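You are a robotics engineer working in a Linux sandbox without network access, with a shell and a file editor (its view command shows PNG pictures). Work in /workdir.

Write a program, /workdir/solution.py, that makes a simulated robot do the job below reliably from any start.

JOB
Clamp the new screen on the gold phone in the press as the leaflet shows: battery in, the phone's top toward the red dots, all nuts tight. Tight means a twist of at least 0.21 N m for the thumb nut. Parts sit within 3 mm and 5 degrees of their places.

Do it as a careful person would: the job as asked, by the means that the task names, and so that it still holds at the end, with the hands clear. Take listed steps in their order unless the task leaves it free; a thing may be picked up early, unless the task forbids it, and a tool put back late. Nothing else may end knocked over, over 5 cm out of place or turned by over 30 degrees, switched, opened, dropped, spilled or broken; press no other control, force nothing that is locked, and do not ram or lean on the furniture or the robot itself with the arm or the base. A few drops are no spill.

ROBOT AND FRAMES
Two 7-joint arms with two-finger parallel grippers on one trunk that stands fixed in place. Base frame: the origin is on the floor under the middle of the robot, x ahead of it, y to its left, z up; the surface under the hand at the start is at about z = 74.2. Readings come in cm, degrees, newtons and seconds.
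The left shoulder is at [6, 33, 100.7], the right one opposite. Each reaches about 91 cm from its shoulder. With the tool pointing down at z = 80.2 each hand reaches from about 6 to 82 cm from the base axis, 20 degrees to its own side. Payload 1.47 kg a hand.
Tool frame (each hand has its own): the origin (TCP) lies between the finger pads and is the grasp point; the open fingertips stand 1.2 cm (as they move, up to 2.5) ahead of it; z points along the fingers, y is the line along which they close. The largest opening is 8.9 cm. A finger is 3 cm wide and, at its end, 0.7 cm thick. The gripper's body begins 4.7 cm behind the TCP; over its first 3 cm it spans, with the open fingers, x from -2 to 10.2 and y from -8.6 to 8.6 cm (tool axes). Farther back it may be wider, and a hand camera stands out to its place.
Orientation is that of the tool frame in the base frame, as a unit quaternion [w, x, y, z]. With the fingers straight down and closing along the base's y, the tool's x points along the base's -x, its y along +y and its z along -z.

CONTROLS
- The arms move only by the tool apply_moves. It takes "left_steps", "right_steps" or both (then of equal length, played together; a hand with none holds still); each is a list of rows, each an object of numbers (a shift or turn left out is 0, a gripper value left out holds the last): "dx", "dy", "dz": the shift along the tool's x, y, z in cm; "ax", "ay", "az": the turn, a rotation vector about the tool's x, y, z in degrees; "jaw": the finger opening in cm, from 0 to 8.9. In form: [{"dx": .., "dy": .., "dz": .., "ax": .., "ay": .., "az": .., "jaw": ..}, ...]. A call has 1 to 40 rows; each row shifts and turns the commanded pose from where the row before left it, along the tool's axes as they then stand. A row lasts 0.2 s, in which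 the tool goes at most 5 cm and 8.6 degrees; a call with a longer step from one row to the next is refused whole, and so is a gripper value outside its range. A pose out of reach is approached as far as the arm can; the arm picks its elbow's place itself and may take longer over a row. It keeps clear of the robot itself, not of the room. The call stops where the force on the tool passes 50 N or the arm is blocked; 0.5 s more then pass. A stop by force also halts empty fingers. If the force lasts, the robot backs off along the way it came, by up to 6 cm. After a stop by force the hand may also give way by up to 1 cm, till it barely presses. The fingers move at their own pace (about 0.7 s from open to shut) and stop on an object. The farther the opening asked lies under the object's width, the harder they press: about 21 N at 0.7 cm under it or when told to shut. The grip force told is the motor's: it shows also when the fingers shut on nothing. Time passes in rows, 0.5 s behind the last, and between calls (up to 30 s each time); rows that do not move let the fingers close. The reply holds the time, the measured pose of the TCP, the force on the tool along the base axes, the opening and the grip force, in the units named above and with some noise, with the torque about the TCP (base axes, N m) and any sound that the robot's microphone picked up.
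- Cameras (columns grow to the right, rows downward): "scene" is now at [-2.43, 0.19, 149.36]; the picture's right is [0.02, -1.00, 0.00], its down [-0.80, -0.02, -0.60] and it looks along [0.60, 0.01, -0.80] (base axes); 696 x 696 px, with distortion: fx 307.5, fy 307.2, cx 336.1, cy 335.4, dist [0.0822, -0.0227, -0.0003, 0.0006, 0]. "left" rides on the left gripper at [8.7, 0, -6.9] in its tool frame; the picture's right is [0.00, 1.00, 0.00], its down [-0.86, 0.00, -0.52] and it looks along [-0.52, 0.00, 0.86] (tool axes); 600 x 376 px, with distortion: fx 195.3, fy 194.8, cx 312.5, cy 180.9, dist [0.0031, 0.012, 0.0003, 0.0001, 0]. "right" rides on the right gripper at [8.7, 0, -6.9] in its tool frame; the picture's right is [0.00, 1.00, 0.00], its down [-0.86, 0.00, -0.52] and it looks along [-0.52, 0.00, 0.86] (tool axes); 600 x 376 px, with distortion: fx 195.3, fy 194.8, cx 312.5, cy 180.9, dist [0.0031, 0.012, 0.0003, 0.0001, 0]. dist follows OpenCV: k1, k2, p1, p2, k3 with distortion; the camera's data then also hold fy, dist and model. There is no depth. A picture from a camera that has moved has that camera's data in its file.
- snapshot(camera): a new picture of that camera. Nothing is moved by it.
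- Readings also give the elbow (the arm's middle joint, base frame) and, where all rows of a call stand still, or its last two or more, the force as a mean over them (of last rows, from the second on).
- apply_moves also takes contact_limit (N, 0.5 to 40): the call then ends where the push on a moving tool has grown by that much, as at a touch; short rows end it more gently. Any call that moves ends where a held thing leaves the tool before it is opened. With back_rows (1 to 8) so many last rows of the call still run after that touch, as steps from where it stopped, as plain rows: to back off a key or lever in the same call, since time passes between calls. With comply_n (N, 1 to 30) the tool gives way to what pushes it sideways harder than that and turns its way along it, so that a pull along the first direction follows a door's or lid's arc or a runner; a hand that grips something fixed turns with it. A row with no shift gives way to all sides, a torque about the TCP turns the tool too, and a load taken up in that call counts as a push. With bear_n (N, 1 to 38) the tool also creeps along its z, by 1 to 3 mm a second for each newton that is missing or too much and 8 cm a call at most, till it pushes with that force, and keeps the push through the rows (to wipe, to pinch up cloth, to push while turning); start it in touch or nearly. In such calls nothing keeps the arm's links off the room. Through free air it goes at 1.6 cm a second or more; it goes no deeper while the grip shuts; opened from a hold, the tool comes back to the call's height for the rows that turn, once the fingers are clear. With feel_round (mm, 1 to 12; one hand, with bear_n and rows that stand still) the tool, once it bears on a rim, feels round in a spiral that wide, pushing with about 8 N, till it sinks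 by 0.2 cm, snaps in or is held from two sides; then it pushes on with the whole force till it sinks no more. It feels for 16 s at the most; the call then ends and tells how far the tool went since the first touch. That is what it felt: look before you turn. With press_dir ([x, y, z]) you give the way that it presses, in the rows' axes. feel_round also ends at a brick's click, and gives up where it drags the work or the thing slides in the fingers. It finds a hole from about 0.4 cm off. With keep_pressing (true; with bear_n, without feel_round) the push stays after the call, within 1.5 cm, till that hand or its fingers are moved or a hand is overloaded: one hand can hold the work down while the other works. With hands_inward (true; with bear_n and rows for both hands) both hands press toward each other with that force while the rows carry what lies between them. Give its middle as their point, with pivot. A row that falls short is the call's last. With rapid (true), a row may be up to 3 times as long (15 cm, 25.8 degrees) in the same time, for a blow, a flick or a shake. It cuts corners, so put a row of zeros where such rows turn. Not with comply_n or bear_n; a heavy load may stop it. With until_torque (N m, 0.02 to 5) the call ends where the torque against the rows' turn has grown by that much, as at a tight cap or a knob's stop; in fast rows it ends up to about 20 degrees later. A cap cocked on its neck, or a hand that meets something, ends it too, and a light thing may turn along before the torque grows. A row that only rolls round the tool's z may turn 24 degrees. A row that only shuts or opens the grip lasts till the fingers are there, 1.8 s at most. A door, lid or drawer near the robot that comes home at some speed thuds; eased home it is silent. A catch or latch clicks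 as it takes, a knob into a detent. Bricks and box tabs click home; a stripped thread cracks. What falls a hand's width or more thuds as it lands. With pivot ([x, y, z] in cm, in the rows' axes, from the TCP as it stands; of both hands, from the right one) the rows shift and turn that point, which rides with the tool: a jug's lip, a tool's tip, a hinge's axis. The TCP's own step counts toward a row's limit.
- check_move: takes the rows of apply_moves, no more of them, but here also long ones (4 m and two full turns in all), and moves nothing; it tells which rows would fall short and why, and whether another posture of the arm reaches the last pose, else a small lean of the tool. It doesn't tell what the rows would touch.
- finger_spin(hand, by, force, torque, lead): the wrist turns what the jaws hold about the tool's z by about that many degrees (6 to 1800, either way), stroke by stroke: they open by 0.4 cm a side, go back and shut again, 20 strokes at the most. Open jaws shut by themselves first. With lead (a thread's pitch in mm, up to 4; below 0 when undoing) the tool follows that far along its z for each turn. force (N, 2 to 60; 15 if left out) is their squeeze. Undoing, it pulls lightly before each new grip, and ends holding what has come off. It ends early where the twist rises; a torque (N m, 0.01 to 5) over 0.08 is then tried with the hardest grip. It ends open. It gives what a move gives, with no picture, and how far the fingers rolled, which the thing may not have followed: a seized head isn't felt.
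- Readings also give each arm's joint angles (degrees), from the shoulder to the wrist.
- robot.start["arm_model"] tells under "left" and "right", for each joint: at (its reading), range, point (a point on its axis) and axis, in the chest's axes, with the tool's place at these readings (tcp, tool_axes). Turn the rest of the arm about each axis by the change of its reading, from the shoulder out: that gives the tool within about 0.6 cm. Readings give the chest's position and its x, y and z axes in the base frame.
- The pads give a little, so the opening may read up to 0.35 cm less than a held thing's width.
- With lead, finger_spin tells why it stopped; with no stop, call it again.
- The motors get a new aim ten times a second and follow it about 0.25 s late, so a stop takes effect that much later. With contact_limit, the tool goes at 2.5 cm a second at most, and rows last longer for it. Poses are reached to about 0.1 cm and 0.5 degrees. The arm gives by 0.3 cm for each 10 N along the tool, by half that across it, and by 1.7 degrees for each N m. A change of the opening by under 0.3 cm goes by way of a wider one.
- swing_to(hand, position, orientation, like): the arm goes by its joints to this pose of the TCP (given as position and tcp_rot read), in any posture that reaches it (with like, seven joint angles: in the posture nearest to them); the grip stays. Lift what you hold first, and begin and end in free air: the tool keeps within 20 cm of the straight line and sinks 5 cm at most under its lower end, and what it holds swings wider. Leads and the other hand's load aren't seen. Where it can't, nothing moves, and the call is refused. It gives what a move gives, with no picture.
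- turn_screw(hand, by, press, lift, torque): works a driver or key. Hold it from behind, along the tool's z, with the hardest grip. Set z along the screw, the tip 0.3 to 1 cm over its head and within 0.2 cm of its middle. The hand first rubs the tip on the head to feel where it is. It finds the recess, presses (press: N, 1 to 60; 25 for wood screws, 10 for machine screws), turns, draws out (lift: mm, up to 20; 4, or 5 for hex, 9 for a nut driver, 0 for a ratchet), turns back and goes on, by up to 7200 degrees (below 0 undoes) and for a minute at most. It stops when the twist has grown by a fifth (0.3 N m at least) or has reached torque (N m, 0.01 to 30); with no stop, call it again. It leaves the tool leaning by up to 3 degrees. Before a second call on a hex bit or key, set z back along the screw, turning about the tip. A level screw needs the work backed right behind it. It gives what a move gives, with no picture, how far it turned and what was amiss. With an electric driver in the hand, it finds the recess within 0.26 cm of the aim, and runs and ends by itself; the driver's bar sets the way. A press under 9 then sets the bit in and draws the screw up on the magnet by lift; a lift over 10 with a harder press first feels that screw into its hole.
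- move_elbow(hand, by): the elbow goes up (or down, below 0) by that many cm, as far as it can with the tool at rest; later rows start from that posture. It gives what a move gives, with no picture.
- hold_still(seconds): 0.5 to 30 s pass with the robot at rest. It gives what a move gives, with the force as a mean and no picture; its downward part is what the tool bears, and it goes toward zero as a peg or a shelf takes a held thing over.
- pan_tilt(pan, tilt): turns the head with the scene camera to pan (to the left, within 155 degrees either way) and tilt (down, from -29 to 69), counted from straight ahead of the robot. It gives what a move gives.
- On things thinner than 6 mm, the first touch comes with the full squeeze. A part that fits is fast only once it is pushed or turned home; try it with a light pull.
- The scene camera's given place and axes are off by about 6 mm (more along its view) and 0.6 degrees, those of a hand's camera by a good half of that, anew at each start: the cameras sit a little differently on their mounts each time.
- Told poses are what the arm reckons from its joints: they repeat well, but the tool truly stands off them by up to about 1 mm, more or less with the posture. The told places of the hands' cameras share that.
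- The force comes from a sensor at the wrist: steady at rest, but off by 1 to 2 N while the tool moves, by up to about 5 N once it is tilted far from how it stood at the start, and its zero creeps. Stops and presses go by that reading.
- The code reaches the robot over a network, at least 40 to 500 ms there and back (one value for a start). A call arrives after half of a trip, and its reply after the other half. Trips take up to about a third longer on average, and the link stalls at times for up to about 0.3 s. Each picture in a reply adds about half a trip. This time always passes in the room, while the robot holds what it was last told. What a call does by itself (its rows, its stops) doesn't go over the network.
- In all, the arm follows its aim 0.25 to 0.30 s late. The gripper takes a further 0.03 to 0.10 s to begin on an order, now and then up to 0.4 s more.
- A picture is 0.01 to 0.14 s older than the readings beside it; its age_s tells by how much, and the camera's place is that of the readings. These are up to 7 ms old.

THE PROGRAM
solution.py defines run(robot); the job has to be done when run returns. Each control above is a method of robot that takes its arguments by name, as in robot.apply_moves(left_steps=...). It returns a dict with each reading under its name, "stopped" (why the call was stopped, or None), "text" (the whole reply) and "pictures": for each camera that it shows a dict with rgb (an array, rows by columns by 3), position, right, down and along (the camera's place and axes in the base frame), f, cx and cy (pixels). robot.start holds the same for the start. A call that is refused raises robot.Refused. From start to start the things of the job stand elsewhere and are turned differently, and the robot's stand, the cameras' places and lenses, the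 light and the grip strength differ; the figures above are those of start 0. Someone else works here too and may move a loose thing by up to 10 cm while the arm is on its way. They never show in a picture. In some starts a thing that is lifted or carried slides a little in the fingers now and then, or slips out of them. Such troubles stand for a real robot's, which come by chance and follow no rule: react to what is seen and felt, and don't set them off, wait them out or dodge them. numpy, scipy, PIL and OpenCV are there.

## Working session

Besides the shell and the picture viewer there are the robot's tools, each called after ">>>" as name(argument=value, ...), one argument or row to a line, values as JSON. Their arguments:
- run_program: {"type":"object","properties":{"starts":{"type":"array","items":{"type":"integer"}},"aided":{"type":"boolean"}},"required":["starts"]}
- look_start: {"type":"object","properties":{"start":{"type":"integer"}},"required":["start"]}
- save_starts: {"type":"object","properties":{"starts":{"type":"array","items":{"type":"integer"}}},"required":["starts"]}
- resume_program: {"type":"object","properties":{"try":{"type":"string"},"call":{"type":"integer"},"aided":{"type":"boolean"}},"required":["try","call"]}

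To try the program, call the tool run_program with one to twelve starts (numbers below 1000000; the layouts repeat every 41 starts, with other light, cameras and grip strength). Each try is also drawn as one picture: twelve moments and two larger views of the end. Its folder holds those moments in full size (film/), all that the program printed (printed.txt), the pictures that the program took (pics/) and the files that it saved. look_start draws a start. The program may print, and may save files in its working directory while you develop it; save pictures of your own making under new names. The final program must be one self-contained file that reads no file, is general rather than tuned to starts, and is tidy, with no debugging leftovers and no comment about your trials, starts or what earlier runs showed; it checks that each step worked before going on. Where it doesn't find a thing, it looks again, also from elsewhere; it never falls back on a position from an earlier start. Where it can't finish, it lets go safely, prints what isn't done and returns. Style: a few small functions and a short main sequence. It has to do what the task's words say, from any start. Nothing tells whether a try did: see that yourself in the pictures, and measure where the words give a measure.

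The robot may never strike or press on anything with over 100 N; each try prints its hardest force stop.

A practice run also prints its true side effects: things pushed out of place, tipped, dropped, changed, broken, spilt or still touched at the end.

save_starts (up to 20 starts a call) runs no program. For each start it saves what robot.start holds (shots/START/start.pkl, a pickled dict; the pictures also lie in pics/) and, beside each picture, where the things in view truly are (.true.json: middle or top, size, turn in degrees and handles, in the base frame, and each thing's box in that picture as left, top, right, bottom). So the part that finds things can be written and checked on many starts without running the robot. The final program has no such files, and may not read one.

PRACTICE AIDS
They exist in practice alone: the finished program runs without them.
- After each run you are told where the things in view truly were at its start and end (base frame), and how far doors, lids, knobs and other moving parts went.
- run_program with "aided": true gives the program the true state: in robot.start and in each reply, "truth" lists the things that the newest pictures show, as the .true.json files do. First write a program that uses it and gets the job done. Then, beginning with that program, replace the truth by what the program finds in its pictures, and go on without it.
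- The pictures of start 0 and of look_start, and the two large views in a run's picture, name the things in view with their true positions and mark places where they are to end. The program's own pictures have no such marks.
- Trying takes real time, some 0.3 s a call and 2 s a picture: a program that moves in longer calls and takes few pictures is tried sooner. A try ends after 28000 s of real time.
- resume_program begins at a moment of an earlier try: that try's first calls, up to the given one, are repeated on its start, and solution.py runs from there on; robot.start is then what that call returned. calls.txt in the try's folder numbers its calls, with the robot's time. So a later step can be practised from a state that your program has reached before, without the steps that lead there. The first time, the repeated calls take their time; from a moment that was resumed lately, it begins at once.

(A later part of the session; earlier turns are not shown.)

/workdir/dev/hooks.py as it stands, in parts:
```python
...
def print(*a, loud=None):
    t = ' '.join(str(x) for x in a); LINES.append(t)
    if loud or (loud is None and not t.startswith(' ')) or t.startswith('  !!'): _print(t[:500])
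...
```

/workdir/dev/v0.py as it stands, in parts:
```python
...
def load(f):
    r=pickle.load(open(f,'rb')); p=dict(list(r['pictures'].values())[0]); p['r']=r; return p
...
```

```bash
cd /workdir && cat src/e_bench.py src/f_plan.py
```

```text
# ---------------------------------------------------------------- getting about the bench

class Thing:
    """A part on the bench; merit tells how surely it was seen."""

    def __init__(self, shape, pose, merit=1.0):
        self.shape, self.pose, self.merit = shape, pose, merit

    @property
    def boxes(self):
        return self.shape.boxes(self.pose)


class Bench:
    """The arms, the parts that lie loose and those that are in the press."""

    def __init__(self, robot):
        self.left, self.right = self.arms = Arm(robot, "left"), Arm(robot, "right")
        self.loose, self.placed = [], []

    def boxes(self, *but):
        things = [thing for thing in self.placed + self.loose if thing not in but]
        return np.array(ROOM + PRESS_PARTS + [b for thing in things for b in thing.boxes])


def home(arm):
    return inv(arm.origin) @ hand_at(38, 31 * arm.sign, 102)


def route(arm, start, goal, body, obstacles):
    """The lowest way over to the goal on which the body, given in the tool's frame, stays clear; empty if none."""
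    def clearance(pose):
        return gap(carry_boxes(pose, body), obstacles)

    def at_height(pose, height):
        return raised(pose, max(0.0, height - pose[2, 3]))

    needed = min(0.3, clearance(start), clearance(goal)) - 0.1
    nearer = [frame(-10) @ start, frame(-10) @ goal]
    for height, corners in itertools.product((4, 6, 8, 9.5, 11, 14, 18, 22, 27), ([], nearer[:1], nearer[1:], nearer)):
        stops = [at_height(pose, height) for pose in (start, *corners, goal)]
        across = [pose for a, b in zip(stops, stops[1:]) for pose in arm.between(a, b)]
        up, down = arm.between(start, stops[0]), arm.between(stops[-1], goal)
        least = min(0.8, clearance(stops[0]), clearance(stops[-1])) - 0.05
        if (least > 0.3 and all(clearance(pose) > least for pose in across)
                and all(clearance(pose) > needed for pose in up + down)
                and all(arm.posture(pose) is not None for pose in [stops[0], *across])):
            return up + across + down
    return []


def travel(bench, arm, goal, thing=None, load=()):
    """Takes the hand, and the thing in it whose boxes are load, to the goal; the other hand makes room."""
    for other in bench.arms:
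        if other is not arm and apart(other.pose, home(other)) > 2:
            travel(bench, other, home(other))
    body, obstacles = [*hand_boxes(round(arm.width, 1)), *load], bench.boxes(thing)
    legs = [route(arm, arm.aim, goal, body, obstacles)]
    if not legs[0]:
        legs = [route(arm, a, b, body, obstacles) for a, b in ((arm.aim, home(arm)), (home(arm), goal))]
    if not all(legs):
        raise Trouble(f"no free way for the {arm.side} hand")
    if arm.glide(sum(legs, [])):
        raise Trouble(arm.reply["stopped"])
    if norm((arm.pose - goal)[:3, 3]) > 0.6:
        raise Trouble(f"the {arm.side} hand fell short")


# ---------------------------------------------------------------- finding the press and the parts

def find_press(bench):
    """Makes the press, as seen from afar, the origin of both arms."""
    for arm in bench.arms:
        arm.swing(home(arm))
        arm.gains = white_balance(arm.look().picture["rgb"])
    for arm, y in itertools.product(bench.arms, (14, 0)):
        arm.swing(hand_at(52, y * arm.sign, 102, 0, 25))
        view = arm.look()
        for _, pose in detect(view, PRESS, frame(60, 5, 75.4), (18, 26), count=3):
            pose, quality = fit([view], PRESS, pose, (1, 1, 0.3, 3, 0.01, 0.01))
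            if quality > 0.5:
                bench.left.origin = bench.right.origin = frame(*pose[:3, 3], yaw_of(pose))
                return
        arm.swing(home(arm))
    raise Trouble("the press was not found")


def solve_mount(arm, sightings, press, z_spread):
    """Fits the camera's mount error and the press's pose to the press's edges in several views."""
    cameras = [edges.view.camera for edges in sightings]

    def misses(x):
        for edges, camera in zip(sightings, cameras):
            edges.view.camera = camera @ frame(*x[:6])
        pixels = np.concatenate([edges.misses(press @ frame(*x[6:])) for edges in sightings])
        return np.r_[soften(pixels, scale), x[8] / z_spread, 0.5 * x]

    x = np.zeros(10)
    for scale in (50, 1):
        x = least_squares(misses, x).x
    if np.median(abs(misses(x))) > 0.5:
        raise Trouble(f"the {arm.side} camera could not be set by the press")
    arm.mount_error, shift = arm.mount_error @ frame(*x[:6]), press @ frame(*x[6:])
    arm.origin = arm.origin @ shift
    for edges in sightings:
        edges.view.camera = inv(shift) @ edges.view.camera


def calibrate(bench, arm):
    """Looks at the press from several sides and touches its plate, so that hand and camera agree on where it is."""
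    sightings, bearing = [], arm.bearing(np.eye(4))
    x, y = carry(frame(yaw=bearing), (-5, 0, 0))[:2]
    for z, turn, tilt in ((24, 0, 20), (14, -110, 0), (14, -40, 0), (14, 40, 0), (14, 110, 0)):
        travel(bench, arm, hand_at(x, y, z, bearing + turn, tilt))
        view = arm.look()
        for _, pose in detect(view, PRESS, np.eye(4), (2.5, 2.5), 6, 0.15):
            pose, quality = fit([view], PRESS, pose, (0.5, 0.5, 0.7, 2, 0.7, 0.7), PRESS_PARTS[2:], reaches=(6, 4, 3, 2))
            if quality > 0.4:
                sightings.append(Edges(view, PRESS, pose, 1.5, PRESS_PARTS[2:]))
    if len(sightings) < 4:
        raise Trouble(f"the {arm.side} camera does not see the press")
    solve_mount(arm, sightings, np.eye(4), 0.1)
    arm.jaw(0)
    travel(bench, arm, hand_at(-7.2, 4.6 * arm.sign, tips(0) + 2))
    if not arm.lower((tips(0) + 0.8, 0.4), (tips(0) - 1, 0.1)):
        raise Trouble("the press's plate was not felt")
    solve_mount(arm, sightings, frame(z=arm.pose[2, 3] - tips(0)), 0.001)
    arm.move(raised(arm.aim, 9), 2.5)
    arm.jaw(OPEN)


def column(shape, pose):
    """A thing's boxes drawn up into the air over it."""
    boxes = carry_boxes(frame(z=1.5), shape.boxes(pose))
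    boxes[:, 3, 2] += 1.5
    return boxes


def spot(bench, view, shape, level, span):
    """The things of a shape that the view shows at a level, round the place under the camera."""
    eye, things = view.camera[:3, 3], []
    fixed = ROOM + PRESS_PARTS[:2] + [b for thing in bench.placed for b in thing.boxes]
    for score, pose in detect(view, shape, frame(eye[0], eye[1], level + shape.height), span, count=NEEDED[shape] + 4):
        pose, quality = fit([view], shape, pose, (0.5, 0.5, 0.1, 3, 0.01, 0.01), fixed, reaches=(2, 1.5))
        if quality > 0.55 and gap(column(shape, pose), fixed) > -0.7:
            nearness = (30 / norm(pose[:3, 3] - eye)) ** 0.3
            things.append(Thing(shape, pose, score * quality * nearness * (0.5 if shape is PLATE else 1)))
    return things


def take_stock(bench, view, span=(27, 27)):
    """Adds what the view shows to the loose things; of sightings that overlap, the surest counts."""
    missing = {shape: count - sum(thing.shape is shape for thing in bench.placed) for shape, count in NEEDED.items()}
    seen = [thing for shape in NEEDED if missing[shape]
            for thing in spot(bench, view, shape, TRAY if shape in FLATS else (MAT + TABLE) / 2, span)]
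    seen, bench.loose = sorted(seen + bench.loose, key=lambda thing: -thing.merit), []
    for thing in seen:
        if missing[thing.shape] and all(gap(column(thing.shape, thing.pose), column(other.shape, other.pose)) > -0.7
                                        for other in bench.loose):
            bench.loose.append(thing)
            missing[thing.shape] -= 1


def survey(bench):
    bench.loose = []
    for arm, spots in ((bench.right, ((-22, -12), (-22, -34), (-2, -36), (0, -16))), (bench.left, ((-22, 8), (0, 4), (-4, 24)))):
        for x, y in spots:
            travel(bench, arm, hand_at(x, y, 22, 0, 25))
            take_stock(bench, arm.look())


# ---------------------------------------------------------------- choosing a grip

# For each shape: (direction of the tool's x, place on the part, width, depth of the fingertips, cost).
HOLDS = {STOP: [(0, 0, 0, 2.4, 1.5, 0), (90, 0, 0.3, 7.4, 1.5, 1)],
         PAD: [(0, 0, 0, 5.84, 0.42, 0)], PHONE: [(0, 0, 0, 5.84, 0.5, 0)], PLATE: [(0, 0, 0, 5.84, 0.8, 0)],
         SCREEN: [(0, 0, 0, 5.84, 0.35, 0)], BATTERY: [(0, 0, 0, 3.35, 0.3, 0)],
         BAR: [(0, x, 0, 2.0, 0.95, abs(x) / 1.5) for x in (0, 1.5, -1.5, 3.5, -3.5)],
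         BUFFER: [(yaw, 0, 0, 1.9, 0.8, 0) for yaw in range(0, 180, 15)],
         NUT: [(yaw, 0, 0, 2.76, 1.15, 0) for yaw in range(0, 180, 15)]}
# (tilt of the hand, how far the pads' middle lies beside the part)
LEANS = [(0, 0), (0, 0.9), (0, -0.9), (8, 0.5), (16, 0.9), (24, 0.9), (32, 0.9), (40, 0.9), (48, 0.9),
         (-10, -0.6), (-20, -0.9), (-30, -0.9)]
HOVER, FIRST_TURN = 5.0, 200


class Grip:
    """A way to hold a part. The fingers come at the pose start, opened by room to each side, and hold it at pose,
    both in the part's frame; a bar that they meet askew swings round between them."""

    def __init__(self, hold, side, lean, room, skew):
        (yaw, x, y, self.width, self.depth, cost), (self.tilt, aside) = hold, lean
        height = (1.5 - abs(aside)) * abs(np.sin(np.radians(self.tilt))) - self.depth
        self.yaw, self.centred = yaw + side, not (self.tilt or aside)
        self.pose = hand_at(x, y, height, self.yaw, self.tilt) @ frame(aside, 0, -tips(self.width))
        self.start = frame(x, y, yaw=skew) @ frame(-x, -y) @ self.pose
        self.opening = min(OPEN, self.width + 2 * room + abs(skew) / 11)
        self.cost = cost + abs(self.tilt) / 10 + (self.tilt < 0) + 1.2 * abs(aside) + 3 * (0.8 - room) + abs(skew) / 7


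@functools.cache
def grips_for(shape):
    skews = (0, 22, -22, 45, -45) if shape is BAR else (0,)
    return [Grip(*choice) for choice in itertools.product(HOLDS[shape], (0, 180), LEANS, (0.8, 0.35), skews)]


def awkwardness(arm, tool):
    """How far the wrist is turned from its middle, as a cost."""
    return (wrap(yaw_of(tool) - arm.bearing(tool) / 2) / 110) ** 2


def workable(arm, shape, grip, tool, opening, obstacles, margin=0.12):
    """Whether the hand can come straight down to the tool pose, shut on a part there, and take that away."""
    states = [(0, opening), (0, grip.width), (HOVER / 2, opening), (HOVER, opening)]
    body = hand_boxes(opening) + shape.boxes(inv(grip.pose))
    return (all(gap(carry_boxes(raised(tool, height), hand_boxes(jaw)), obstacles) > margin for height, jaw in states)
            and all(arm.posture(raised(tool, height)) is not None for height in (0, HOVER))
            and route(arm, raised(tool, 2), home(arm), body, obstacles))


def ways_to_take(bench, thing, pose, grips, margin=0.12):
    """The arms and grips that can take the thing at this pose, the best first."""
    obstacles, near_arm = bench.boxes(thing), bench.left if pose[1, 3] > -4 else bench.right
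    as_it_lies = min(0.0, gap(thing.shape.boxes(pose), obstacles)) - 0.01
    for arm, grip in sorted(itertools.product(bench.arms, grips), key=lambda way: way[1].cost + awkwardness(
            way[0], pose @ way[1].start) + 0.3 * (way[0] is not near_arm)):
        if (gap(thing.shape.boxes(pose @ grip.start @ inv(grip.pose)), obstacles) > as_it_lies
                and workable(arm, thing.shape, grip, pose @ grip.start, grip.opening, obstacles, margin)):
            yield arm, grip


def best_turn(bench, arm, thing, grip, seat):
    """The seat, turned to the likeness of it that suits the hand best; None if none suits it."""
    obstacles = bench.boxes(thing, *(other for other in bench.placed if other.shape in FLATS))
    lead = frame(yaw=-FIRST_TURN / 2 * (thing.shape is NUT))
    turned = sorted((seat @ frame(yaw=yaw) for yaw in range(0, 360, thing.shape.period or 15)),
                    key=lambda pose: awkwardness(arm, pose @ lead @ grip.pose))
    return next((pose for pose in turned
                 if workable(arm, thing.shape, grip, pose @ grip.pose, grip.width + 0.8, obstacles)), None)


def direct_way(bench, thing, pose, seat):
    """The arm, grip and seat's pose with which the thing goes from this pose to its seat, or None."""
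    grips = [grip for grip in grips_for(thing.shape)
             if grip.centred or thing.shape is not NUT and abs(grip.tilt) <= 16]
    for arm, grip in itertools.islice(ways_to_take(bench, thing, pose, grips), 24):
        goal = best_turn(bench, arm, thing, grip, seat)
        if goal is not None:
            return arm, grip, goal
    return None


def free_spots(bench, thing):
    """Places on the bench where the thing can be put down to be gripped anew, the roomiest first."""
    obstacles, reach = bench.boxes(thing), thing.shape.size[0] / 2 + 1
    spots = [frame(x, y, TABLE + thing.shape.height) for x in (-20, -24) for y in range(-16, 17, 4)]
    spots += [frame(x, y, MAT + thing.shape.height) for x in (-4, 0, 4, 8) for y in (-15, -19, -23)]
    room = [gap([box((-reach, reach), (-reach, reach), (-1, 1), spot)], obstacles) for spot in spots]
    ranks = sorted(range(len(spots)), key=lambda i: apart(spots[i], frame(-8, -8)) / 20 - room[i])
    return [spots[i] for i in ranks if room[i] > 0.5]


def plan(bench, thing, seat):
    """An arm, a grip, a goal and whether that is the seat; if not, it is a spot from which the seat can be reached."""
    way = direct_way(bench, thing, thing.pose, seat)
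    if way:
        return *way, True
    for margin in (0.12, -0.3, -0.7):
        for arm, grip in itertools.islice(ways_to_take(bench, thing, thing.pose, grips_for(thing.shape), margin), 6):
            for spot, yaw in itertools.product(free_spots(bench, thing)[:6], (0, 45, -45, 90, -90)):
                goal = spot @ frame(yaw=arm.bearing(spot) + yaw - grip.yaw)
                if (workable(arm, thing.shape, grip, goal @ grip.pose, grip.width + 0.8, bench.boxes(thing))
                        and direct_way(bench, thing, goal, seat)):
                    return arm, grip, goal, False
    raise Trouble(f"no grip reaches the {thing.shape.name}")
```

```bash
cd /workdir && cat src/g_steps.py dev/build.py dev/r.py
```

```text
# ---------------------------------------------------------------- taking and placing

SEARCH = [(0, 0), (0, 0), (0.1, 0), (-0.1, 0), (0, 0.1), (0, -0.1), (0.1, 0.1), (-0.1, -0.1), (0.1, -0.1), (-0.1, 0.1)]
NUT_TOP, PITCH, TORQUE = 6.55, 1.25, 0.3


def level(pose):
    return frame(*pose[:3, 3], yaw_of(pose))


def find_again(bench, views, thing, span):
    """Corrects the thing's pose by close views; raises if it no longer lies about there."""
    guesses = [thing.pose] + [pose for _, pose in detect(views[-1], thing.shape, level(thing.pose), (span, span), 9, 0.1)]
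    pose, quality = max((fit(views, thing.shape, guess, (0.4, 0.4, 0.15, 3, 1.5, 1.5), bench.boxes(thing))
                         for guess in guesses), key=lambda result: result[1])
    if quality < 0.5:
        raise Lost(f"the {thing.shape.name} is not where it was seen")
    thing.pose = pose


def take(bench, arm, thing, grip):
    """Grips the thing and lifts it a little; gives its pose in the tool's frame."""
    def over(height):
        return raised(lying @ grip.start, height)

    lying = level(thing.pose)
    arm.jaw(grip.opening)
    travel(bench, arm, over(HOVER))
    views = []
    for span, height, step, limit in ((1.5, grip.depth + 0.5, 0.5, 5), (0.6, 0, 0.2, 3)):
        views.append(arm.look())
        find_again(bench, views, thing, span)
        lying = level(thing.pose) if thing.shape.period else frame(*thing.pose[:3, 3], yaw_of(lying))
        arm.align(over(HOVER if height else grip.depth + 0.4), 0.3 if height else STEP)
        if arm.lower((over(height)[2, 3], step), limit=limit):
            arm.move(raised(arm.aim, 0.1 + tips(grip.width) - tips(grip.opening)))
        if arm.pose[2, 3] > over(height + 0.1 + 0.6 * grip.depth)[2, 3]:
            raise Trouble(f"something is in the way to the {thing.shape.name}")
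    arm.jaw(grip.width - 0.8)
    if not -0.5 < arm.width - grip.width < 0.25:
        raise Trouble(f"the fingers did not get the {thing.shape.name}")
    off = inv(arm.pose) @ (thing.pose if thing.shape.period else lying) @ grip.start
    arm.move(raised(arm.aim, 2), 0.5)
    return frame(off[0, 3], 0, off[2, 3], pitch=turn_of(off)[1]) @ inv(grip.pose)


def in_hand(view, thing, held, grip):
    """The held thing's pose in the tool's frame, as the view shows it; it may have slid or swung between the pads."""
    def tried(slide, swing):
        guess = view.tool @ held @ frame(yaw=grip.yaw) @ frame(slide, pitch=swing) @ frame(yaw=-grip.yaw)
        return fit([view], thing.shape, guess, (0.3, 0.01, 0.04, 0.05, 1.5, 0.05), yaw=grip.yaw)

    pose, quality = tried(0, 0)
    if quality < 0.65:
        pose, quality = max(itertools.starmap(tried, itertools.product(np.arange(-3, 4) * 0.4, range(-24, 25, 8))),
                            key=lambda result: result[1])
    off = inv(view.tool) @ pose @ grip.pose
    slide, swing = (0.3, 4) if thing.shape is NUT else (1.3, 9)
    if quality < 0.5 or abs(off[0, 3]) > slide or abs(turn_of(off)[1]) > swing:
        raise Trouble(f"the {thing.shape.name} has moved in the fingers")
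    return inv(view.tool) @ pose


def press_in(bench, view, blinds=()):
    """Where the view shows the press: the arm's reckoning differs a little from posture to posture."""
    blinds = [*blinds, *PRESS_PARTS[2:], *(b for thing in bench.placed for b in thing.boxes)]
    return fit([view], PRESS, np.eye(4), (0.1, 0.1, 0.05, 0.2, 0.01, 0.01), blinds, reaches=(3, 2, 1.5))[0]


def let_go(arm, grip):
    arm.jaw(grip.width + 0.8)
    arm.move(raised(arm.aim, 1 + grip.depth), 0.7)


def drop_in(arm, shape, z, entry):
    """Lowers the tool to the height z, with the part's guides beginning entry above that; tells whether it got there."""
    slack = 0.7 if shape is BATTERY else min(0.4, entry - 0.15)
    touched = arm.lower((z + entry - 0.3, 0.1), (z + 0.4, 0.4), (z - 0.1, 0.1))
    if touched and shape is BUFFER and arm.pose[2, 3] > z + entry - 0.6:
        arm.play([{}] * 3, bear_n=5, feel_round=4)
        touched = arm.pose[2, 3] < z + slack or arm.lower((z - 0.1, 0.15))
        slack = entry - 0.8
    return not touched or arm.pose[2, 3] < z + slack


def start_thread(arm, z):
    """Feels the nut onto the stud's tip and gives it a first turn; tells whether a light pull then meets the thread."""
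    arm.lower((z - 0.8, 0.1))
    arm.play([{}] * 3, bear_n=5, feel_round=3)
    arm.play([{"az": 8}] * (FIRST_TURN // 8), bear_n=5)
    arm.move(raised(arm.aim, 0.1))
    return bool(arm.glide(arm.between(arm.aim, raised(arm.aim, 0.6), 0.1), contact_limit=3))


def insert(bench, arm, thing, held, grip, seat, guides):
    """Brings the held thing over its guides, whose top is at the given height, and into them."""
    entry = guides + thing.shape.height - seat[2, 3]
    travel(bench, arm, raised(seat, entry + 0.5) @ inv(held), thing, thing.shape.boxes(held))
    for offset in SEARCH[:None if thing.shape.period else 3]:
        view = arm.look()
        held = in_hand(view, thing, held, grip)
        goal = press_in(bench, view, thing.shape.boxes(view.tool @ held)) @ frame(*offset) @ seat @ inv(held)
        arm.align(raised(goal, entry + 0.4))
        z, start = goal[2, 3], arm.aim
        if start_thread(arm, z + entry) if thing.shape is NUT else drop_in(arm, thing.shape, z, entry):
            return
        arm.move(raised(arm.aim, start[2, 3] - arm.aim[2, 3]))
        arm.move(start)
    raise Trouble(f"the {thing.shape.name} does not go in")


def tighten(arm, seat):
    """Turns the nut on this seat until it is tight."""
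    for _ in range(6):
        arm.jaw(NUT.size[0] + 1.2)
        arm.align(hand_at(*seat[:2, 3], NUT_TOP - 0.95 + tips(NUT.size[0]), yaw_of(arm.pose)))
        if "torque" in (arm.call("finger_spin", hand=arm.side, by=1800, lead=PITCH, torque=TORQUE) or ""):
            return
    raise Trouble("a thumb nut does not get tight")


def put_down(bench, arm, thing, grip, tool, load):
    """Sets the held thing down with the tool at about this pose, by touch."""
    travel(bench, arm, raised(tool, 2), thing, load)
    arm.lower((tool[2, 3] + 0.5, 0.3), (tool[2, 3] - 0.6, 0.15))
    thing.pose = level(tool @ inv(grip.pose))
    let_go(arm, grip)


def check_seat(bench, arm, thing, seat):
    """Looks whether the thing sits on its seat."""
    arm.move(raised(arm.aim, 3), 2.5)
    view = arm.look()
    press = press_in(bench, view, thing.shape.boxes(seat))
    blinds = PRESS_PARTS[2:] + [b for other in bench.placed if other.shape is STOP for b in other.boxes]
    pose, quality = fit([view], thing.shape, press @ seat, (0.3, 0.3, 0.15, 2, 1, 1), blinds)
    thing.pose = inv(press) @ pose
    off = inv(seat) @ thing.pose
    if quality < 0.4 or norm(off[:3, 3]) > 0.3 or norm(turn_of(off)[:3 if thing.shape.period else 2]) > 4:
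        raise Lost(f"the {thing.shape.name} does not sit right")


def recover(bench, arm, thing, grip):
    """Puts back what the hand still holds; else looks where the thing has got to."""
    if arm.holds(grip.width):
        hanging = thing.shape.boxes(frame(z=1.5) @ inv(grip.pose))
        put_down(bench, arm, thing, grip, level(thing.pose) @ grip.start, hanging)
        return
    bench.loose.remove(thing)
    arm.jaw(max(arm.width, grip.width + 0.8))
    travel(bench, arm, hand_at(min(5, arm.pose[0, 3]) - 6, max(-32, arm.pose[1, 3]), 14, 0, 20))
    take_stock(bench, arm.look(), (18, 20))


def bring(bench, shape, seat, guides):
    """One trip with a loose thing of this shape; tells whether it ended on the seat."""
    if not any(thing.shape is shape for thing in bench.loose):
        survey(bench)
    things = [thing for thing in bench.loose if thing.shape is shape]
    if not things:
        raise Trouble(f"no {shape.name} is to be seen")
    thing = min(things, key=lambda thing: apart(thing.pose, seat))
    arm, grip, goal, direct = plan(bench, thing, seat)
    try:
        held = take(bench, arm, thing, grip)
        if not direct:
            put_down(bench, arm, thing, grip, goal @ inv(held), shape.boxes(held))
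            return False
        insert(bench, arm, thing, held, grip, goal, guides)
        if shape is NUT:
            tighten(arm, goal)
        let_go(arm, grip)
        check_seat(bench, arm, thing, goal)
    except Trouble as trouble:
        print("Trying again:", trouble)
        recover(bench, arm, thing, grip)
        return False
    bench.loose.remove(thing)
    bench.placed.append(thing)
    return True


def install(bench, shape, seat, guides):
    """Brings a loose thing of this shape to its seat."""
    if not any(bring(bench, shape, seat, guides) for _ in range(5)):
        raise Trouble(f"the {shape.name} is not in place")


def steps(bench):
    """The leaflet's steps as (shape, seat, height of the top of its guides)."""
    for side in (1, -1):
        yield STOP, frame(7.45 * side, 0, STOP_TOP, 90 * side), PIN_TOP
    yield PAD, frame(z=0.5), STOP_TOP
    yield PHONE, frame(z=1.1), STOP_TOP
    yield BATTERY, level(bench.placed[3].pose) @ frame(-0.48, -0.87, -0.1), 1.2
    for shape, top in ((SCREEN, 1.4), (PAD, 1.9), (PLATE, 2.9)):
        yield shape, frame(z=top), STOP_TOP
    for side in (1, -1):
        yield BAR, frame(3.8 * side, 0, 4.1, 90), STUD_TOP
    for shape, top in ((BUFFER, 5.1), (NUT, NUT_TOP)):
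        for x, y in STUDS:
            yield shape, frame(x, y, top), STUD_TOP


def park(bench):
    for arm in bench.arms:
        if apart(arm.pose, home(arm)) > 2:
            travel(bench, arm, home(arm))


def run(robot):
    bench = Bench(robot)
    try:
        find_press(bench)
        for arm in bench.arms:
            calibrate(bench, arm)
        survey(bench)
        for shape, seat, guides in steps(bench):
            install(bench, shape, seat, guides)
    except Trouble as trouble:
        print("The job is not done:", trouble)
    park(bench)
"""build.py [final] [resume RUN STEP] [until N] [extra FILE]"""
import sys,glob,pickle,base64
a=sys.argv[1:]
s=''.join(open(f).read().rstrip('\n')+'\n\n\n' for f in sorted(glob.glob('src/*.py'))).rstrip('\n')+'\n'
if 'final' not in a:
    r='None'
    if 'resume' in a:
        d=glob.glob(f"runs/{int(a[a.index('resume')+1]):03d}_*")[0]; L=pickle.load(open(d+'/log.pkl','rb')); k=int(a[a.index('resume')+2])
        c,st=[x for x in L['states'] if len(x[1]['placed'])==k][0]
        r=f"pickle.loads(base64.b64decode({base64.b64encode(pickle.dumps(dict(call=c,state=st,start=L['start'])))!r}))"
        print('resume',d,'call',c)
    s+=open('dev/hooks.py').read()+f"RESUME = {r}\nUNTIL = {a[a.index('until')+1] if 'until' in a else 99}\n"
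    s+=f"EXTRA = {open(a[a.index('extra')+1]).read()!r}\n" if 'extra' in a else "EXTRA = None\n"
open('solution.py','w').write(s); compile(s,'solution.py','exec'); print(len(s.splitlines()),'lines')
"""helpers on a run's log"""
exec(open('dev/t1.py').read())
BY={sh.name:sh for sh in [*NEEDED,PRESS]}
class Run:
    def __init__(s,n):
        s.d=glob.glob(f'runs/{int(n):03d}_*')[0]; s.L=pickle.load(open(s.d+'/log.pkl','rb')); s.fits=s.L['fits']
        s.files=sorted((f for f in glob.glob(s.d+'/pics/*.png') if not os.path.basename(f).startswith('000_')),key=lambda f:int(os.path.basename(f).split('_')[0]))
        s.files=dict(zip(sorted(s.L['views']),s.files[-len(s.L['views']):]))
    def view(s,n):
        m=s.L['views'][n]; p=dict(m['picture'],rgb=cv2.imread(s.files[n])[...,::-1].copy())
        v=View(p,m['camera'],m['tool'],m['blinds'],m['gains']); v.n=n; return v
    def calls(s,a,b):
        for c in s.L['calls']:
            if a<=c[0]<=b: print(c[1])
if __name__=='__main__' and len(sys.argv)>2 and sys.argv[0].endswith('/r.py'):
    R=Run(sys.argv[1]); what=sys.argv[2]; a=sys.argv[3:]
    if what=='calls': R.calls(int(a[0]),int(a[1]))
    if what=='pics':
        ims=[]
        for n in a:
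            im=R.view(int(n)).picture['rgb'][...,::-1].copy(); cv2.putText(im,n,(4,368),0,.5,(255,0,255)); ims.append(im)
        if len(ims)<=2: ims=[cv2.resize(i,None,fx=1.5*(3-len(ims)),fy=1.5*(3-len(ims)),interpolation=cv2.INTER_CUBIC) for i in ims]
        sheet(ims)
    if what=='fits':
        lo,hi=int(a[0]),int(a[1]); who=a[2].split(',') if len(a)>2 else None; size=int(a[3]) if len(a)>3 else 360
        sheet([ov(R.view(f['views'][-1]),[(BY[f['shape']],f['pose'])],maxw=size,text=f"{f['views'][-1]} {f['who']} {f['q']:.2f}",blinds=list(f['blinds']))
               for f in R.fits if lo<=f['views'][-1]<=hi and (not who or f['who'] in who)])
```

```bash
cd /workdir && cat dev/hooks.py dev/t1.py dev/t3.py; ls runs; ls runs/015_start3; nproc; free -g
```

```text
# ======================================================== DEVELOPMENT HOOKS (never in the final build)
import pickle, base64, time, sys, traceback
np.set_printoptions(precision=2, suppress=True, linewidth=170)
_print = print
LINES = []
def print(*a, loud=None):
    t = ' '.join(str(x) for x in a); LINES.append(t)
    if loud or (loud is None and not t.startswith(' ')) or t.startswith('  !!'): _print(t[:500])
LOG = dict(views={}, fits=[], states=[], calls=[]); CALLS = [0]; BENCH = [None]
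def show(T): return np.r_[T[:3, 3], yaw_of(T), lean_of(T)]
def pack(bench):
    return dict(arms=[(a.origin, a.mount_error, a.gains) for a in bench.arms],
                loose=[(t.shape.name, t.pose, t.merit) for t in bench.loose],
                placed=[(t.shape.name, t.pose, t.merit) for t in bench.placed])
def unpack(bench, s):
    by = {sh.name: sh for sh in NEEDED}
    for a, (o, m, g) in zip(bench.arms, s['arms']): a.origin, a.mount_error, a.gains = o, m, g
    bench.loose = [Thing(by[n], p, m) for n, p, m in s['loose']]
    bench.placed = [Thing(by[n], p, m) for n, p, m in s['placed']]
_call = Arm.call
def call(self, control, **kw):
    r = _call(self, control, **kw); CALLS[0] += 1
    f = [fr.name for fr in traceback.extract_stack()[:-1] if fr.name not in ('call', 'play', 'glide', 'run', 'wrapped', '_run')][-3:]
    rep = self.reply; s = self.side
    line = (f"#{CALLS[0]} t{rep['t']:.0f} {s[0]} {control if control != 'apply_moves' else ''}{'/'.join(f)} {show(self.pose)} w{self.width} g{rep[s + '_grasp_force']}"
            f" F{rep[s + '_force']} T{rep[s + '_wrist_torque']}" + (f" STOP {r}" if r else ''))
    line = line.split('; the commanded')[0].replace('the force on the tool changed by as much as was asked', 'touch').replace('stopped in ', '').replace('<module>/', '').replace('install/', '').replace('bring/', '')
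    LOG['calls'].append((CALLS[0], line, rep['text'], self.pose, self.joints, rep[s + '_elbow'], s))
    print('   ', line)
    if control not in ('apply_moves', 'swing_to') or 'bear_n' in kw: print('      ', rep['text'][:700].replace('\n', ' | '))
    return r
Arm.call = call
_look = Arm.look
def look(self):
    v = _look(self); CALLS[0] += 1; v.n = CALLS[0]
    LOG['views'][v.n] = dict(side=self.side, picture={k: x for k, x in v.picture.items() if k != 'rgb'}, camera=v.camera, tool=v.tool,
                             blinds=v.blinds, gains=self.gains, width=self.width, who=sys._getframe(1).f_code.co_name)
    return v
Arm.look = look
_fit = fit
def fit(views, shape, guess, spread, blinds=(), *a, **kw):
    pose, q = _fit(views, shape, guess, spread, blinds, *a, **kw); who = sys._getframe(1).f_code.co_name
    if who != 'spot':
        LOG['fits'].append(dict(who=who, views=[v.n for v in views], shape=shape.name, guess=guess, pose=pose, q=q, blinds=np.array(blinds, np.float32)))
        d = inv(guess) @ pose
        print(f"    fit {who} {[v.n for v in views]} {shape.name} q{q:.2f} {show(pose)[:4]} d{d[:3, 3]} {turn_of(d).round(1)}")
    return pose, q
def traced(name, after=None):
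    f = globals()[name]
    def wrapped(*a, **kw):
        try: r = f(*a, **kw)
        except Trouble as e:
            print(f'  !! {name}: {e}'); raise
        if after: after(r, *a)
        return r
    globals()[name] = wrapped
def stock(r, bench, *a):
    for t in sorted(bench.loose, key=lambda t: t.shape.name): print('    stock', t.shape.name, show(t.pose)[:4], round(t.merit, 2))
traced('survey', stock)
traced('calibrate', lambda r, b, a: print('  calibrated', a.side, show(a.origin), a.mount_error[:3, 3], turn_of(a.mount_error), a.gains))
traced('plan', lambda r, b, t, *a: print('  plan', t.shape.name, show(t.pose)[:4], r[0].side, 'yaw', r[1].yaw, 'tilt', r[1].tilt, 'open', r[1].opening, '->', show(r[2])[:4], r[3]))
traced('take', lambda r, b, a, *x: print('  took', a.width, r[:3, 3]))
traced('insert', lambda r, b, a, t, *x: print('  inserted', show(a.pose)))
_install = install
def install(bench, shape, *a):
    if len(bench.placed) > SKIP[0]:
        SKIP[0] += 1; return
    SKIP[0] += 1
    if len(bench.placed) >= UNTIL: return
    LOG['states'].append((CALLS[0], pack(bench))); pickle.dump(LOG, open('log.pkl', 'wb'))
    print(f" == step {len(bench.placed)} {shape.name} call {CALLS[0]} t {bench.left.reply['t']:.0f}/{bench.right.reply['t']:.0f} real {time.time() - T0[0]:.0f}")
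    return _install(bench, shape, *a)
SKIP = [0]; T0 = [0]
_Bench = Bench
def Bench(robot):
    if RESUME: robot.start.update({k: v for k, v in RESUME['start'].items() if k not in robot.start})
    LOG['start'] = {k: robot.start[k] for k in ('arm_model', 'chest axes', 'chest position')}
    b = BENCH[0] = _Bench(robot)
    if RESUME: unpack(b, RESUME['state']); CALLS[0] = RESUME['call']
    return b
_run = run
def run(robot):
    global find_press, calibrate, survey
    T0[0] = time.time(); SKIP[0] = 0; CALLS[0] = 0
    for k in ('fits', 'states', 'calls'): LOG[k] = []
    LOG['views'] = {}; LINES.clear()
    if RESUME:
        find_press = calibrate = lambda *a: None
        real = survey
        def survey(bench):
            global survey
            survey = real
    try:
        _run(robot)
        if EXTRA: exec(EXTRA, dict(globals(), robot=robot, bench=BENCH[0]))
    finally:
        LOG['states'].append((CALLS[0], pack(BENCH[0]))); pickle.dump(LOG, open('log.pkl', 'wb'))
        print('end call', CALLS[0], 'real', round(time.time() - T0[0])); open('log.txt', 'w').write('\n'.join(LINES) + '\n')
import pickle,json,time,sys,glob,os
for f in sorted(glob.glob('src/*.py')): exec(compile(open(f).read(),f,'exec'))
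np.set_printoptions(precision=2,suppress=True,linewidth=170)
C=pickle.load(open('dev/cal0.pkl','rb'))
def fixof(h):
    c=C[h][4:]; return pose_of(Rotation.from_rotvec(c[3:]).as_matrix(),c[:3])
def V(f):
    r=pickle.load(open(f+'.pkl','rb')); h,p=list(r['pictures'].items())[0]
    O=inv(frame(*C[h][:3],np.degrees(C[h][3])))
    cam=pose_of(np.column_stack([p[a] for a in ('right','down','along')]),p['position'])
    tool=O@pose_of(Rotation.from_quat(np.roll(r[h+'_tcp_rot'],-1)).as_matrix(),r[h+'_position'])
    return View(p,O@cam@fixof(h),tool,carry_boxes(tool,hand_boxes(round(r[h+'_grip_width'],1))[:-1]),white_balance(p['rgb']))
def ov(v,items,s=4,pad=10,text=None,blinds=(),maxw=None):
    uv=[];ok=[]
    for sh,T in items:
        e=sh.edges; P=carry(T,e[:,:3]); far=((P-v.camera[:3,3])*(e[:,3:5]@T[:3,:2].T)).sum(1)>0
        P=P[e[:,7]!=np.where(far,NEAR,FAR)]
        uv.append(v.project(P)); ok.append(v.shows(P,blinds))
    uv=np.vstack(uv); ok=np.concatenate(ok); x0,y0=np.clip(uv.min(0)-pad,0,[590,366]).astype(int); x1,y1=np.clip(uv.max(0)+pad,[x0+5,y0+5],[600,376]).astype(int)
    if maxw: s=min(8,maxw/max(x1-x0,y1-y0))
    im=cv2.resize(v.picture['rgb'][y0:y1,x0:x1,::-1],None,fx=s,fy=s,interpolation=cv2.INTER_CUBIC).copy()
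    for (u,w),k in zip(uv,ok): cv2.circle(im,(int((u-x0+.5)*s),int((w-y0+.5)*s)),1,(255,0,255) if k else (255,255,0),-1)
    if text: cv2.putText(im,text,(2,12),0,.45,(0,0,0),3); cv2.putText(im,text,(2,12),0,.45,(0,255,255),1)
    return im
def sheet(ims,out='ov.png',W=1800):
    rows=[[]]
    for im in ims:
        if sum(i.shape[1] for i in rows[-1])+im.shape[1]>W: rows.append([])
        rows[-1].append(im[:,:W])
    R=[]
    for r in rows:
        if not r: continue
        H=max(i.shape[0] for i in r); c=np.zeros((H,W,3),np.uint8); x=0
        for i in r: c[:i.shape[0],x:x+i.shape[1]]=i; x+=i.shape[1]
        R.append(c)
    cv2.imwrite(out,np.vstack(R))
def show(T): return np.r_[T[:3,3],yaw_of(T),lean_of(T)]
class Fake:
    def __init__(s,i=0): s.start=pickle.load(open(f'shots/{i}/start.pkl','rb'))
exec(open('dev/t1.py').read())
NAMES={'end stop':STOP,'silicone pad':PAD,'open phone':PHONE,'flat battery pack':BATTERY,'new screen':SCREEN,'press plate':PLATE,'clamp bar':BAR,'rubber buffer':BUFFER,'thumb nut':NUT}
def rt(arm,a,g,body,ob):
    if not route(arm,a,g,body,ob) and not (route(arm,a,home(arm),body,ob) and route(arm,home(arm),g,body,ob)): raise Trouble('no free way')
def layout(i):
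    r=Fake(i); p=r.start['pictures']['scene']
    cam=pose_of(np.column_stack([p[a] for a in ('right','down','along')]),p['position'])
    v=View(p,cam,None,[],white_balance(p['rgb']))
    P=detect(v,PRESS,frame(60,5,75.4),(12,18),20,.3)[0][1]; P=frame(*P[:3,3])
    b=Bench(r)
    for a in b.arms: a.origin=P
    seen=[]
    for cam in ('scene','left','right'):
      for t in json.load(open(f'shots/{i}/pics/000_{cam}.true.json'))['things']:
        if t['name'] not in NAMES or t['centre'] in seen: continue
        seen.append(t['centre'])
        sh=NAMES[t['name']]; T=inv(P)@frame(*t['centre'],t['yaw']+(90 if sh in FLATS else 0))@frame(z=sh.height/2)
        if sh is STOP: T=T@frame(y=-.62)
        b.loose.append(Thing(sh,T))
    for x,y in pickle.load(open('dev/nuts.pkl','rb')).get(i,[])[:2]: b.loose.append(Thing(NUT,frame(x,y,.2)))
    return b
STEPS=[(STOP,frame(7.45*k,0,STOP_TOP,90*k),PIN_TOP) for k in (1,-1)]+[(sh,frame(z=z),STOP_TOP) for sh,z in ((PAD,.5),(PHONE,1.1),(BATTERY,1.),(SCREEN,1.4),(PAD,1.9),(PLATE,2.9))]+[(BAR,frame(3.8*k,0,4.1,90),STUD_TOP) for k in (1,-1)]+[(sh,frame(x,y,z),STUD_TOP) for sh,z in ((BUFFER,5.1),(NUT,6.55)) for x,y in STUDS]
if __name__=='__main__':
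  for i in map(int,sys.argv[1:]):
    b=layout(i); out=[]; t0=time.time()
    for shape,seat,g in STEPS:
        c=[t for t in b.loose if t.shape is shape]
        if not c: continue
        th=min(c,key=lambda t:apart(t.pose,seat)); s=shape.name.split()[-1][:3]+':'
        try:
            for k in range(3):
                arm,grip,goal,direct=plan(b,th,seat); s+=f"{arm.side[0]}{grip.tilt}"+('' if grip.opening-grip.width>1.2 else 'n')+('' if grip.centred or grip.tilt else 'o')+('' if direct else '>')
                A=level(th.pose)@grip.start; s+='' if np.allclose(grip.start,grip.pose) else 's'
                rt(arm,home(arm),raised(A,HOVER),hand_boxes(grip.opening),b.boxes())
                held=inv(grip.pose)
                rt(arm,raised(A,2),raised(goal@grip.pose,g-seat[2,3]+shape.height+.5 if direct else 1.5),hand_boxes(grip.width)+shape.boxes(held),b.boxes(th))
                th.pose=goal
                if direct: break
        except Trouble as e: s+=' !!'+str(e)+str(show(th.pose))
        b.loose.remove(th); th.pose=seat; b.placed.append(th); out.append(s)
    print(i,b.left.origin[:2,3],round(time.time()-t0),' '.join(out),flush=True)
002_start7
003_start0
004_start0
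005_start0
006_start0
007_start0
008_start0
009_start0
010_start0
011_start0
012_start0
013_start0
014_start0
015_start2
015_start3
015_start6
015_start9
calls.txt
film
film.png
log.pkl
log.txt
pics
printed.txt
solution.py
2
               total        used        free      shared  buff/cache   available
Mem:               3           0           3           0           0           3
Swap:              0           0           0
```

View /workdir/start0/pics/000_scene.png

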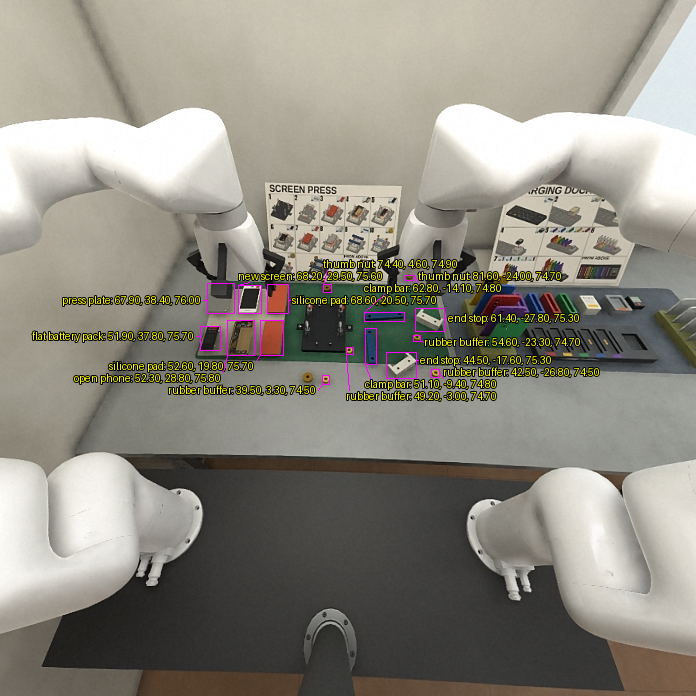

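```bash
cd /workdir && tail -30 runs/015_start3/log.txt | cut -c1-260; echo; cat runs/015_start3/printed.txt | tail -30 | cut -c1-300; python - <<'E'
import pickle,numpy as np
np.set_printoptions(precision=1,suppress=True,linewidth=170)
L=pickle.load(open('runs/015_start3/log.pkl','rb'))
for c in L['calls'][:40]:
    if c[6]=='left': print(c[0],c[3][:3,3],c[4],c[5])
E
```

```text
    #1 t4 l swing_tofind_press/swing [ 37.98  31.01 101.99  -0.     0.26] w8.88 g0.1 F[-0.4, -0.3, 0.4] T[0.05, -0.06, 0.0]
    #3 t9 r swing_tofind_press/swing [ 38.01 -30.95 101.96  -0.11   0.26] w8.88 g0.1 F[-0.2, 0.2, -0.1] T[-0.03, -0.03, 0.0]
    #5 t11 l swing_tofind_press/swing [ 51.98  13.95 102.04  -0.15  25.07] w8.88 g0.1 F[-0.5, -0.1, -0.2] T[0.02, -0.09, -0.01]
    fit find_press [6] press q0.93 [58.2  -5.53 75.43  0.13] d[-0.   -0.13  0.03] [-0.  -0.   0.1]
    #7 t15 l calibrate/travel [ -3.99   3.05  24.01 -36.28  20.1 ] w8.88 g0.1 F[-0.3, -0.3, 0.2] T[0.06, -0.05, 0.02]
    fit calibrate [8] press q0.93 [-0.11 -0.05 -0.06  0.01] d[-0.01  0.05 -0.06] [-0.2 -0.1  0. ]
    #9 t20 l calibrate/travel [  -3.99    3.     13.99 -146.53    0.26] w8.88 g0.0 F[-0.2, -0.4, -0.3] T[0.07, -0.04, 0.0]
    fit calibrate [10] press q0.95 [-0.07  0.01 -0.13  0.11] d[ 0.03 -0.04 -0.13] [-0.2  0.1  0.1]
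    #11 t24 l calibrate/travel [ -3.98   3.02  13.99 -76.65   0.23] w8.88 g0.1 F[-0.2, -0.4, -0.3] T[0.06, -0.04, 0.0]
    fit calibrate [12] press q0.95 [-0.13  0.05 -0.1   0.1 ] d[-0.03 -0.   -0.1 ] [-0.4 -0.1  0.1]
    #13 t28 l calibrate/travel [-3.97  3.04 14.02  3.54  0.23] w8.88 g0.0 F[-0.5, 0.0, 0.3] T[0.01, -0.07, 0.0]
    fit calibrate [14] press q0.90 [-0.21  0.03 -0.08  0.19] d[ 0.04 -0.02 -0.08] [-0.1 -0.5  0.2]
    #15 t32 l calibrate/travel [-3.99  2.98 14.   73.45  0.16] w8.88 g0.1 F[-0.3, -0.3, 0.2] T[0.06, -0.05, 0.0]
    fit calibrate [16] press q0.95 [-0.19 -0.05 -0.09  0.16] d[ 0.06 -0.1  -0.09] [ 0.2 -0.2  0.2]
    #17 t35 l calibrate/jaw [-3.83  2.99 13.95 73.44  0.16] w0.0 g19.2 F[0.1, -0.6, -0.2] T[0.09, 0.01, 0.0]
    #18 t39 l calibrate/travel [-7.16  4.58  4.48  0.07  0.26] w0.0 g19.9 F[-0.1, -0.8, -0.2] T[0.12, -0.03, 0.0]
    #19 t43 l calibrate/lower [-7.18  4.59  2.39  0.18  0.16] w0.0 g19.4 F[-0.3, -0.3, 0.3] T[0.07, -0.03, 0.0] STOP row 14 (left hand): touch
    #20 t45 l calibrate/move [-7.24  4.64 11.45  0.18  0.26] w0.0 g19.1 F[-0.6, -0.3, -0.4] T[0.05, -0.09, 0.0]
    #21 t47 l calibrate/jaw [-7.22  4.63 11.44  0.18  0.16] w8.88 g0.0 F[-0.3, -0.5, -0.2] T[0.07, -0.06, -0.01]
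  calibrated left [58.04 -5.55 75.43  0.05  0.  ] [ 0.09 -0.13 -0.14] [-0.35 -0.19  0.14] [0.96 0.98 1.07]
    #22 t50 l calibrate/travel/travel [-16.94  28.84  22.84   0.07   0.16] w8.88 g0.1 F[-0.4, -0.5, 0.1] T[0.09, -0.08, 0.0] STOP row 15 (left hand): the arm was blocked (forearm on something outside)
  !! calibrate: stopped in row 15 (left hand): the arm was blocked (forearm on something outside); the commanded pose is now the measured one
The job is not done: stopped in row 15 (left hand): the arm was blocked (forearm on something outside); the commanded pose is now the measured one
    #23 t53 l park/travel [-17.29  29.26  22.9   -0.39   0.65] w8.88 g0.0 F[-0.4, -0.1, 0.2] T[0.0, -0.07, 0.0] STOP row 3 (left hand): the arm was blocked (forearm on something outside)
end call 23 real 57

  !! calibrate: stopped in row 15 (left hand): the arm was blocked (forearm on something outside); the commanded pose is now the measured one
The job is not done: stopped in row 15 (left hand): the arm was blocked (forearm on something outside); the commanded pose is now the measured one
end call 23 real 57
Traceback (most recent call last):
  File "solution.py", line 1124, in run
    _run(robot)
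    ~~~~^^^^^^^
  File "solution.py", line 1028, in run
    park(bench)
    ~~~~^^^^^^^
  File "solution.py", line 1014, in park
    travel(bench, arm, home(arm))
    ~~~~~~^^^^^^^^^^^^^^^^^^^^^^^
  File "solution.py", line 593, in travel
    raise Trouble(arm.reply["stopped"])
<run_path>.Trouble: stopped in row 3 (left hand): the arm was blocked (forearm on something outside); the commanded pose is now the measured one
1 [ 38.  31. 102.] [  3.2 -31.1   0.4 136.9   0.   74.2   3.6] [-4.61, 33.6, 128.49]
5 [ 52.   13.9 102. ] [ 24.8 -11.6   1.1 128.6 -16.1  41.4  35.9] [5.3, 33.19, 130.5]
7 [-4.  3. 24.] [ 30.7   9.9   5.9 107.2  -1.2  42.8   0.8] [14.51, 27.29, 128.71]
9 [-4.  3. 14.] [  20.6   29.9   19.7   90.3  -10.7   61.8 -103.4] [23.11, 24.7, 123.59]
11 [-4.  3. 14.] [ 31.4  28.6   6.1  90.6  -3.   61.  -38.4] [21.59, 22.81, 123.91]
13 [-4.  3. 14.] [41.3 28.5 -6.2 90.7  3.6 60.9 37.8] [20.3, 21.19, 123.99]
15 [-4.  3. 14.] [ 50.   29.5 -17.   90.5   9.6  61.4 104. ] [19.21, 19.62, 123.71]
17 [-3.8  3.  13.9] [ 50.   29.5 -17.   90.5   9.6  61.4 104. ] [19.28, 19.61, 123.69]
18 [-7.2  4.6  4.5] [ 43.1  29.9  -6.7 105.6   5.   44.8  33.9] [20.4, 20.42, 123.47]
19 [-7.2  4.6  2.4] [ 42.8  32.1  -6.3 105.9   5.3  42.2  33.7] [21.1, 19.8, 122.72]
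20 [-7.2  4.6 11.4] [ 43.1  23.4  -6.8 103.    3.6  53.8  34.8] [18.41, 22.2, 125.5]
21 [-7.2  4.6 11.4] [ 43.1  23.4  -6.8 102.9   3.6  53.9  34.8] [18.41, 22.2, 125.5]
22 [-16.9  28.8  22.8] [ 33.1 -21.9 -15.8 135.1  -6.2  66.2  21. ] [1.58, 37.58, 129.81]
23 [-17.3  29.3  22.9] [ 27.9 -22.  -11.3 135.4  -4.8  66.9  19. ] [1.02, 36.8, 129.79]
```

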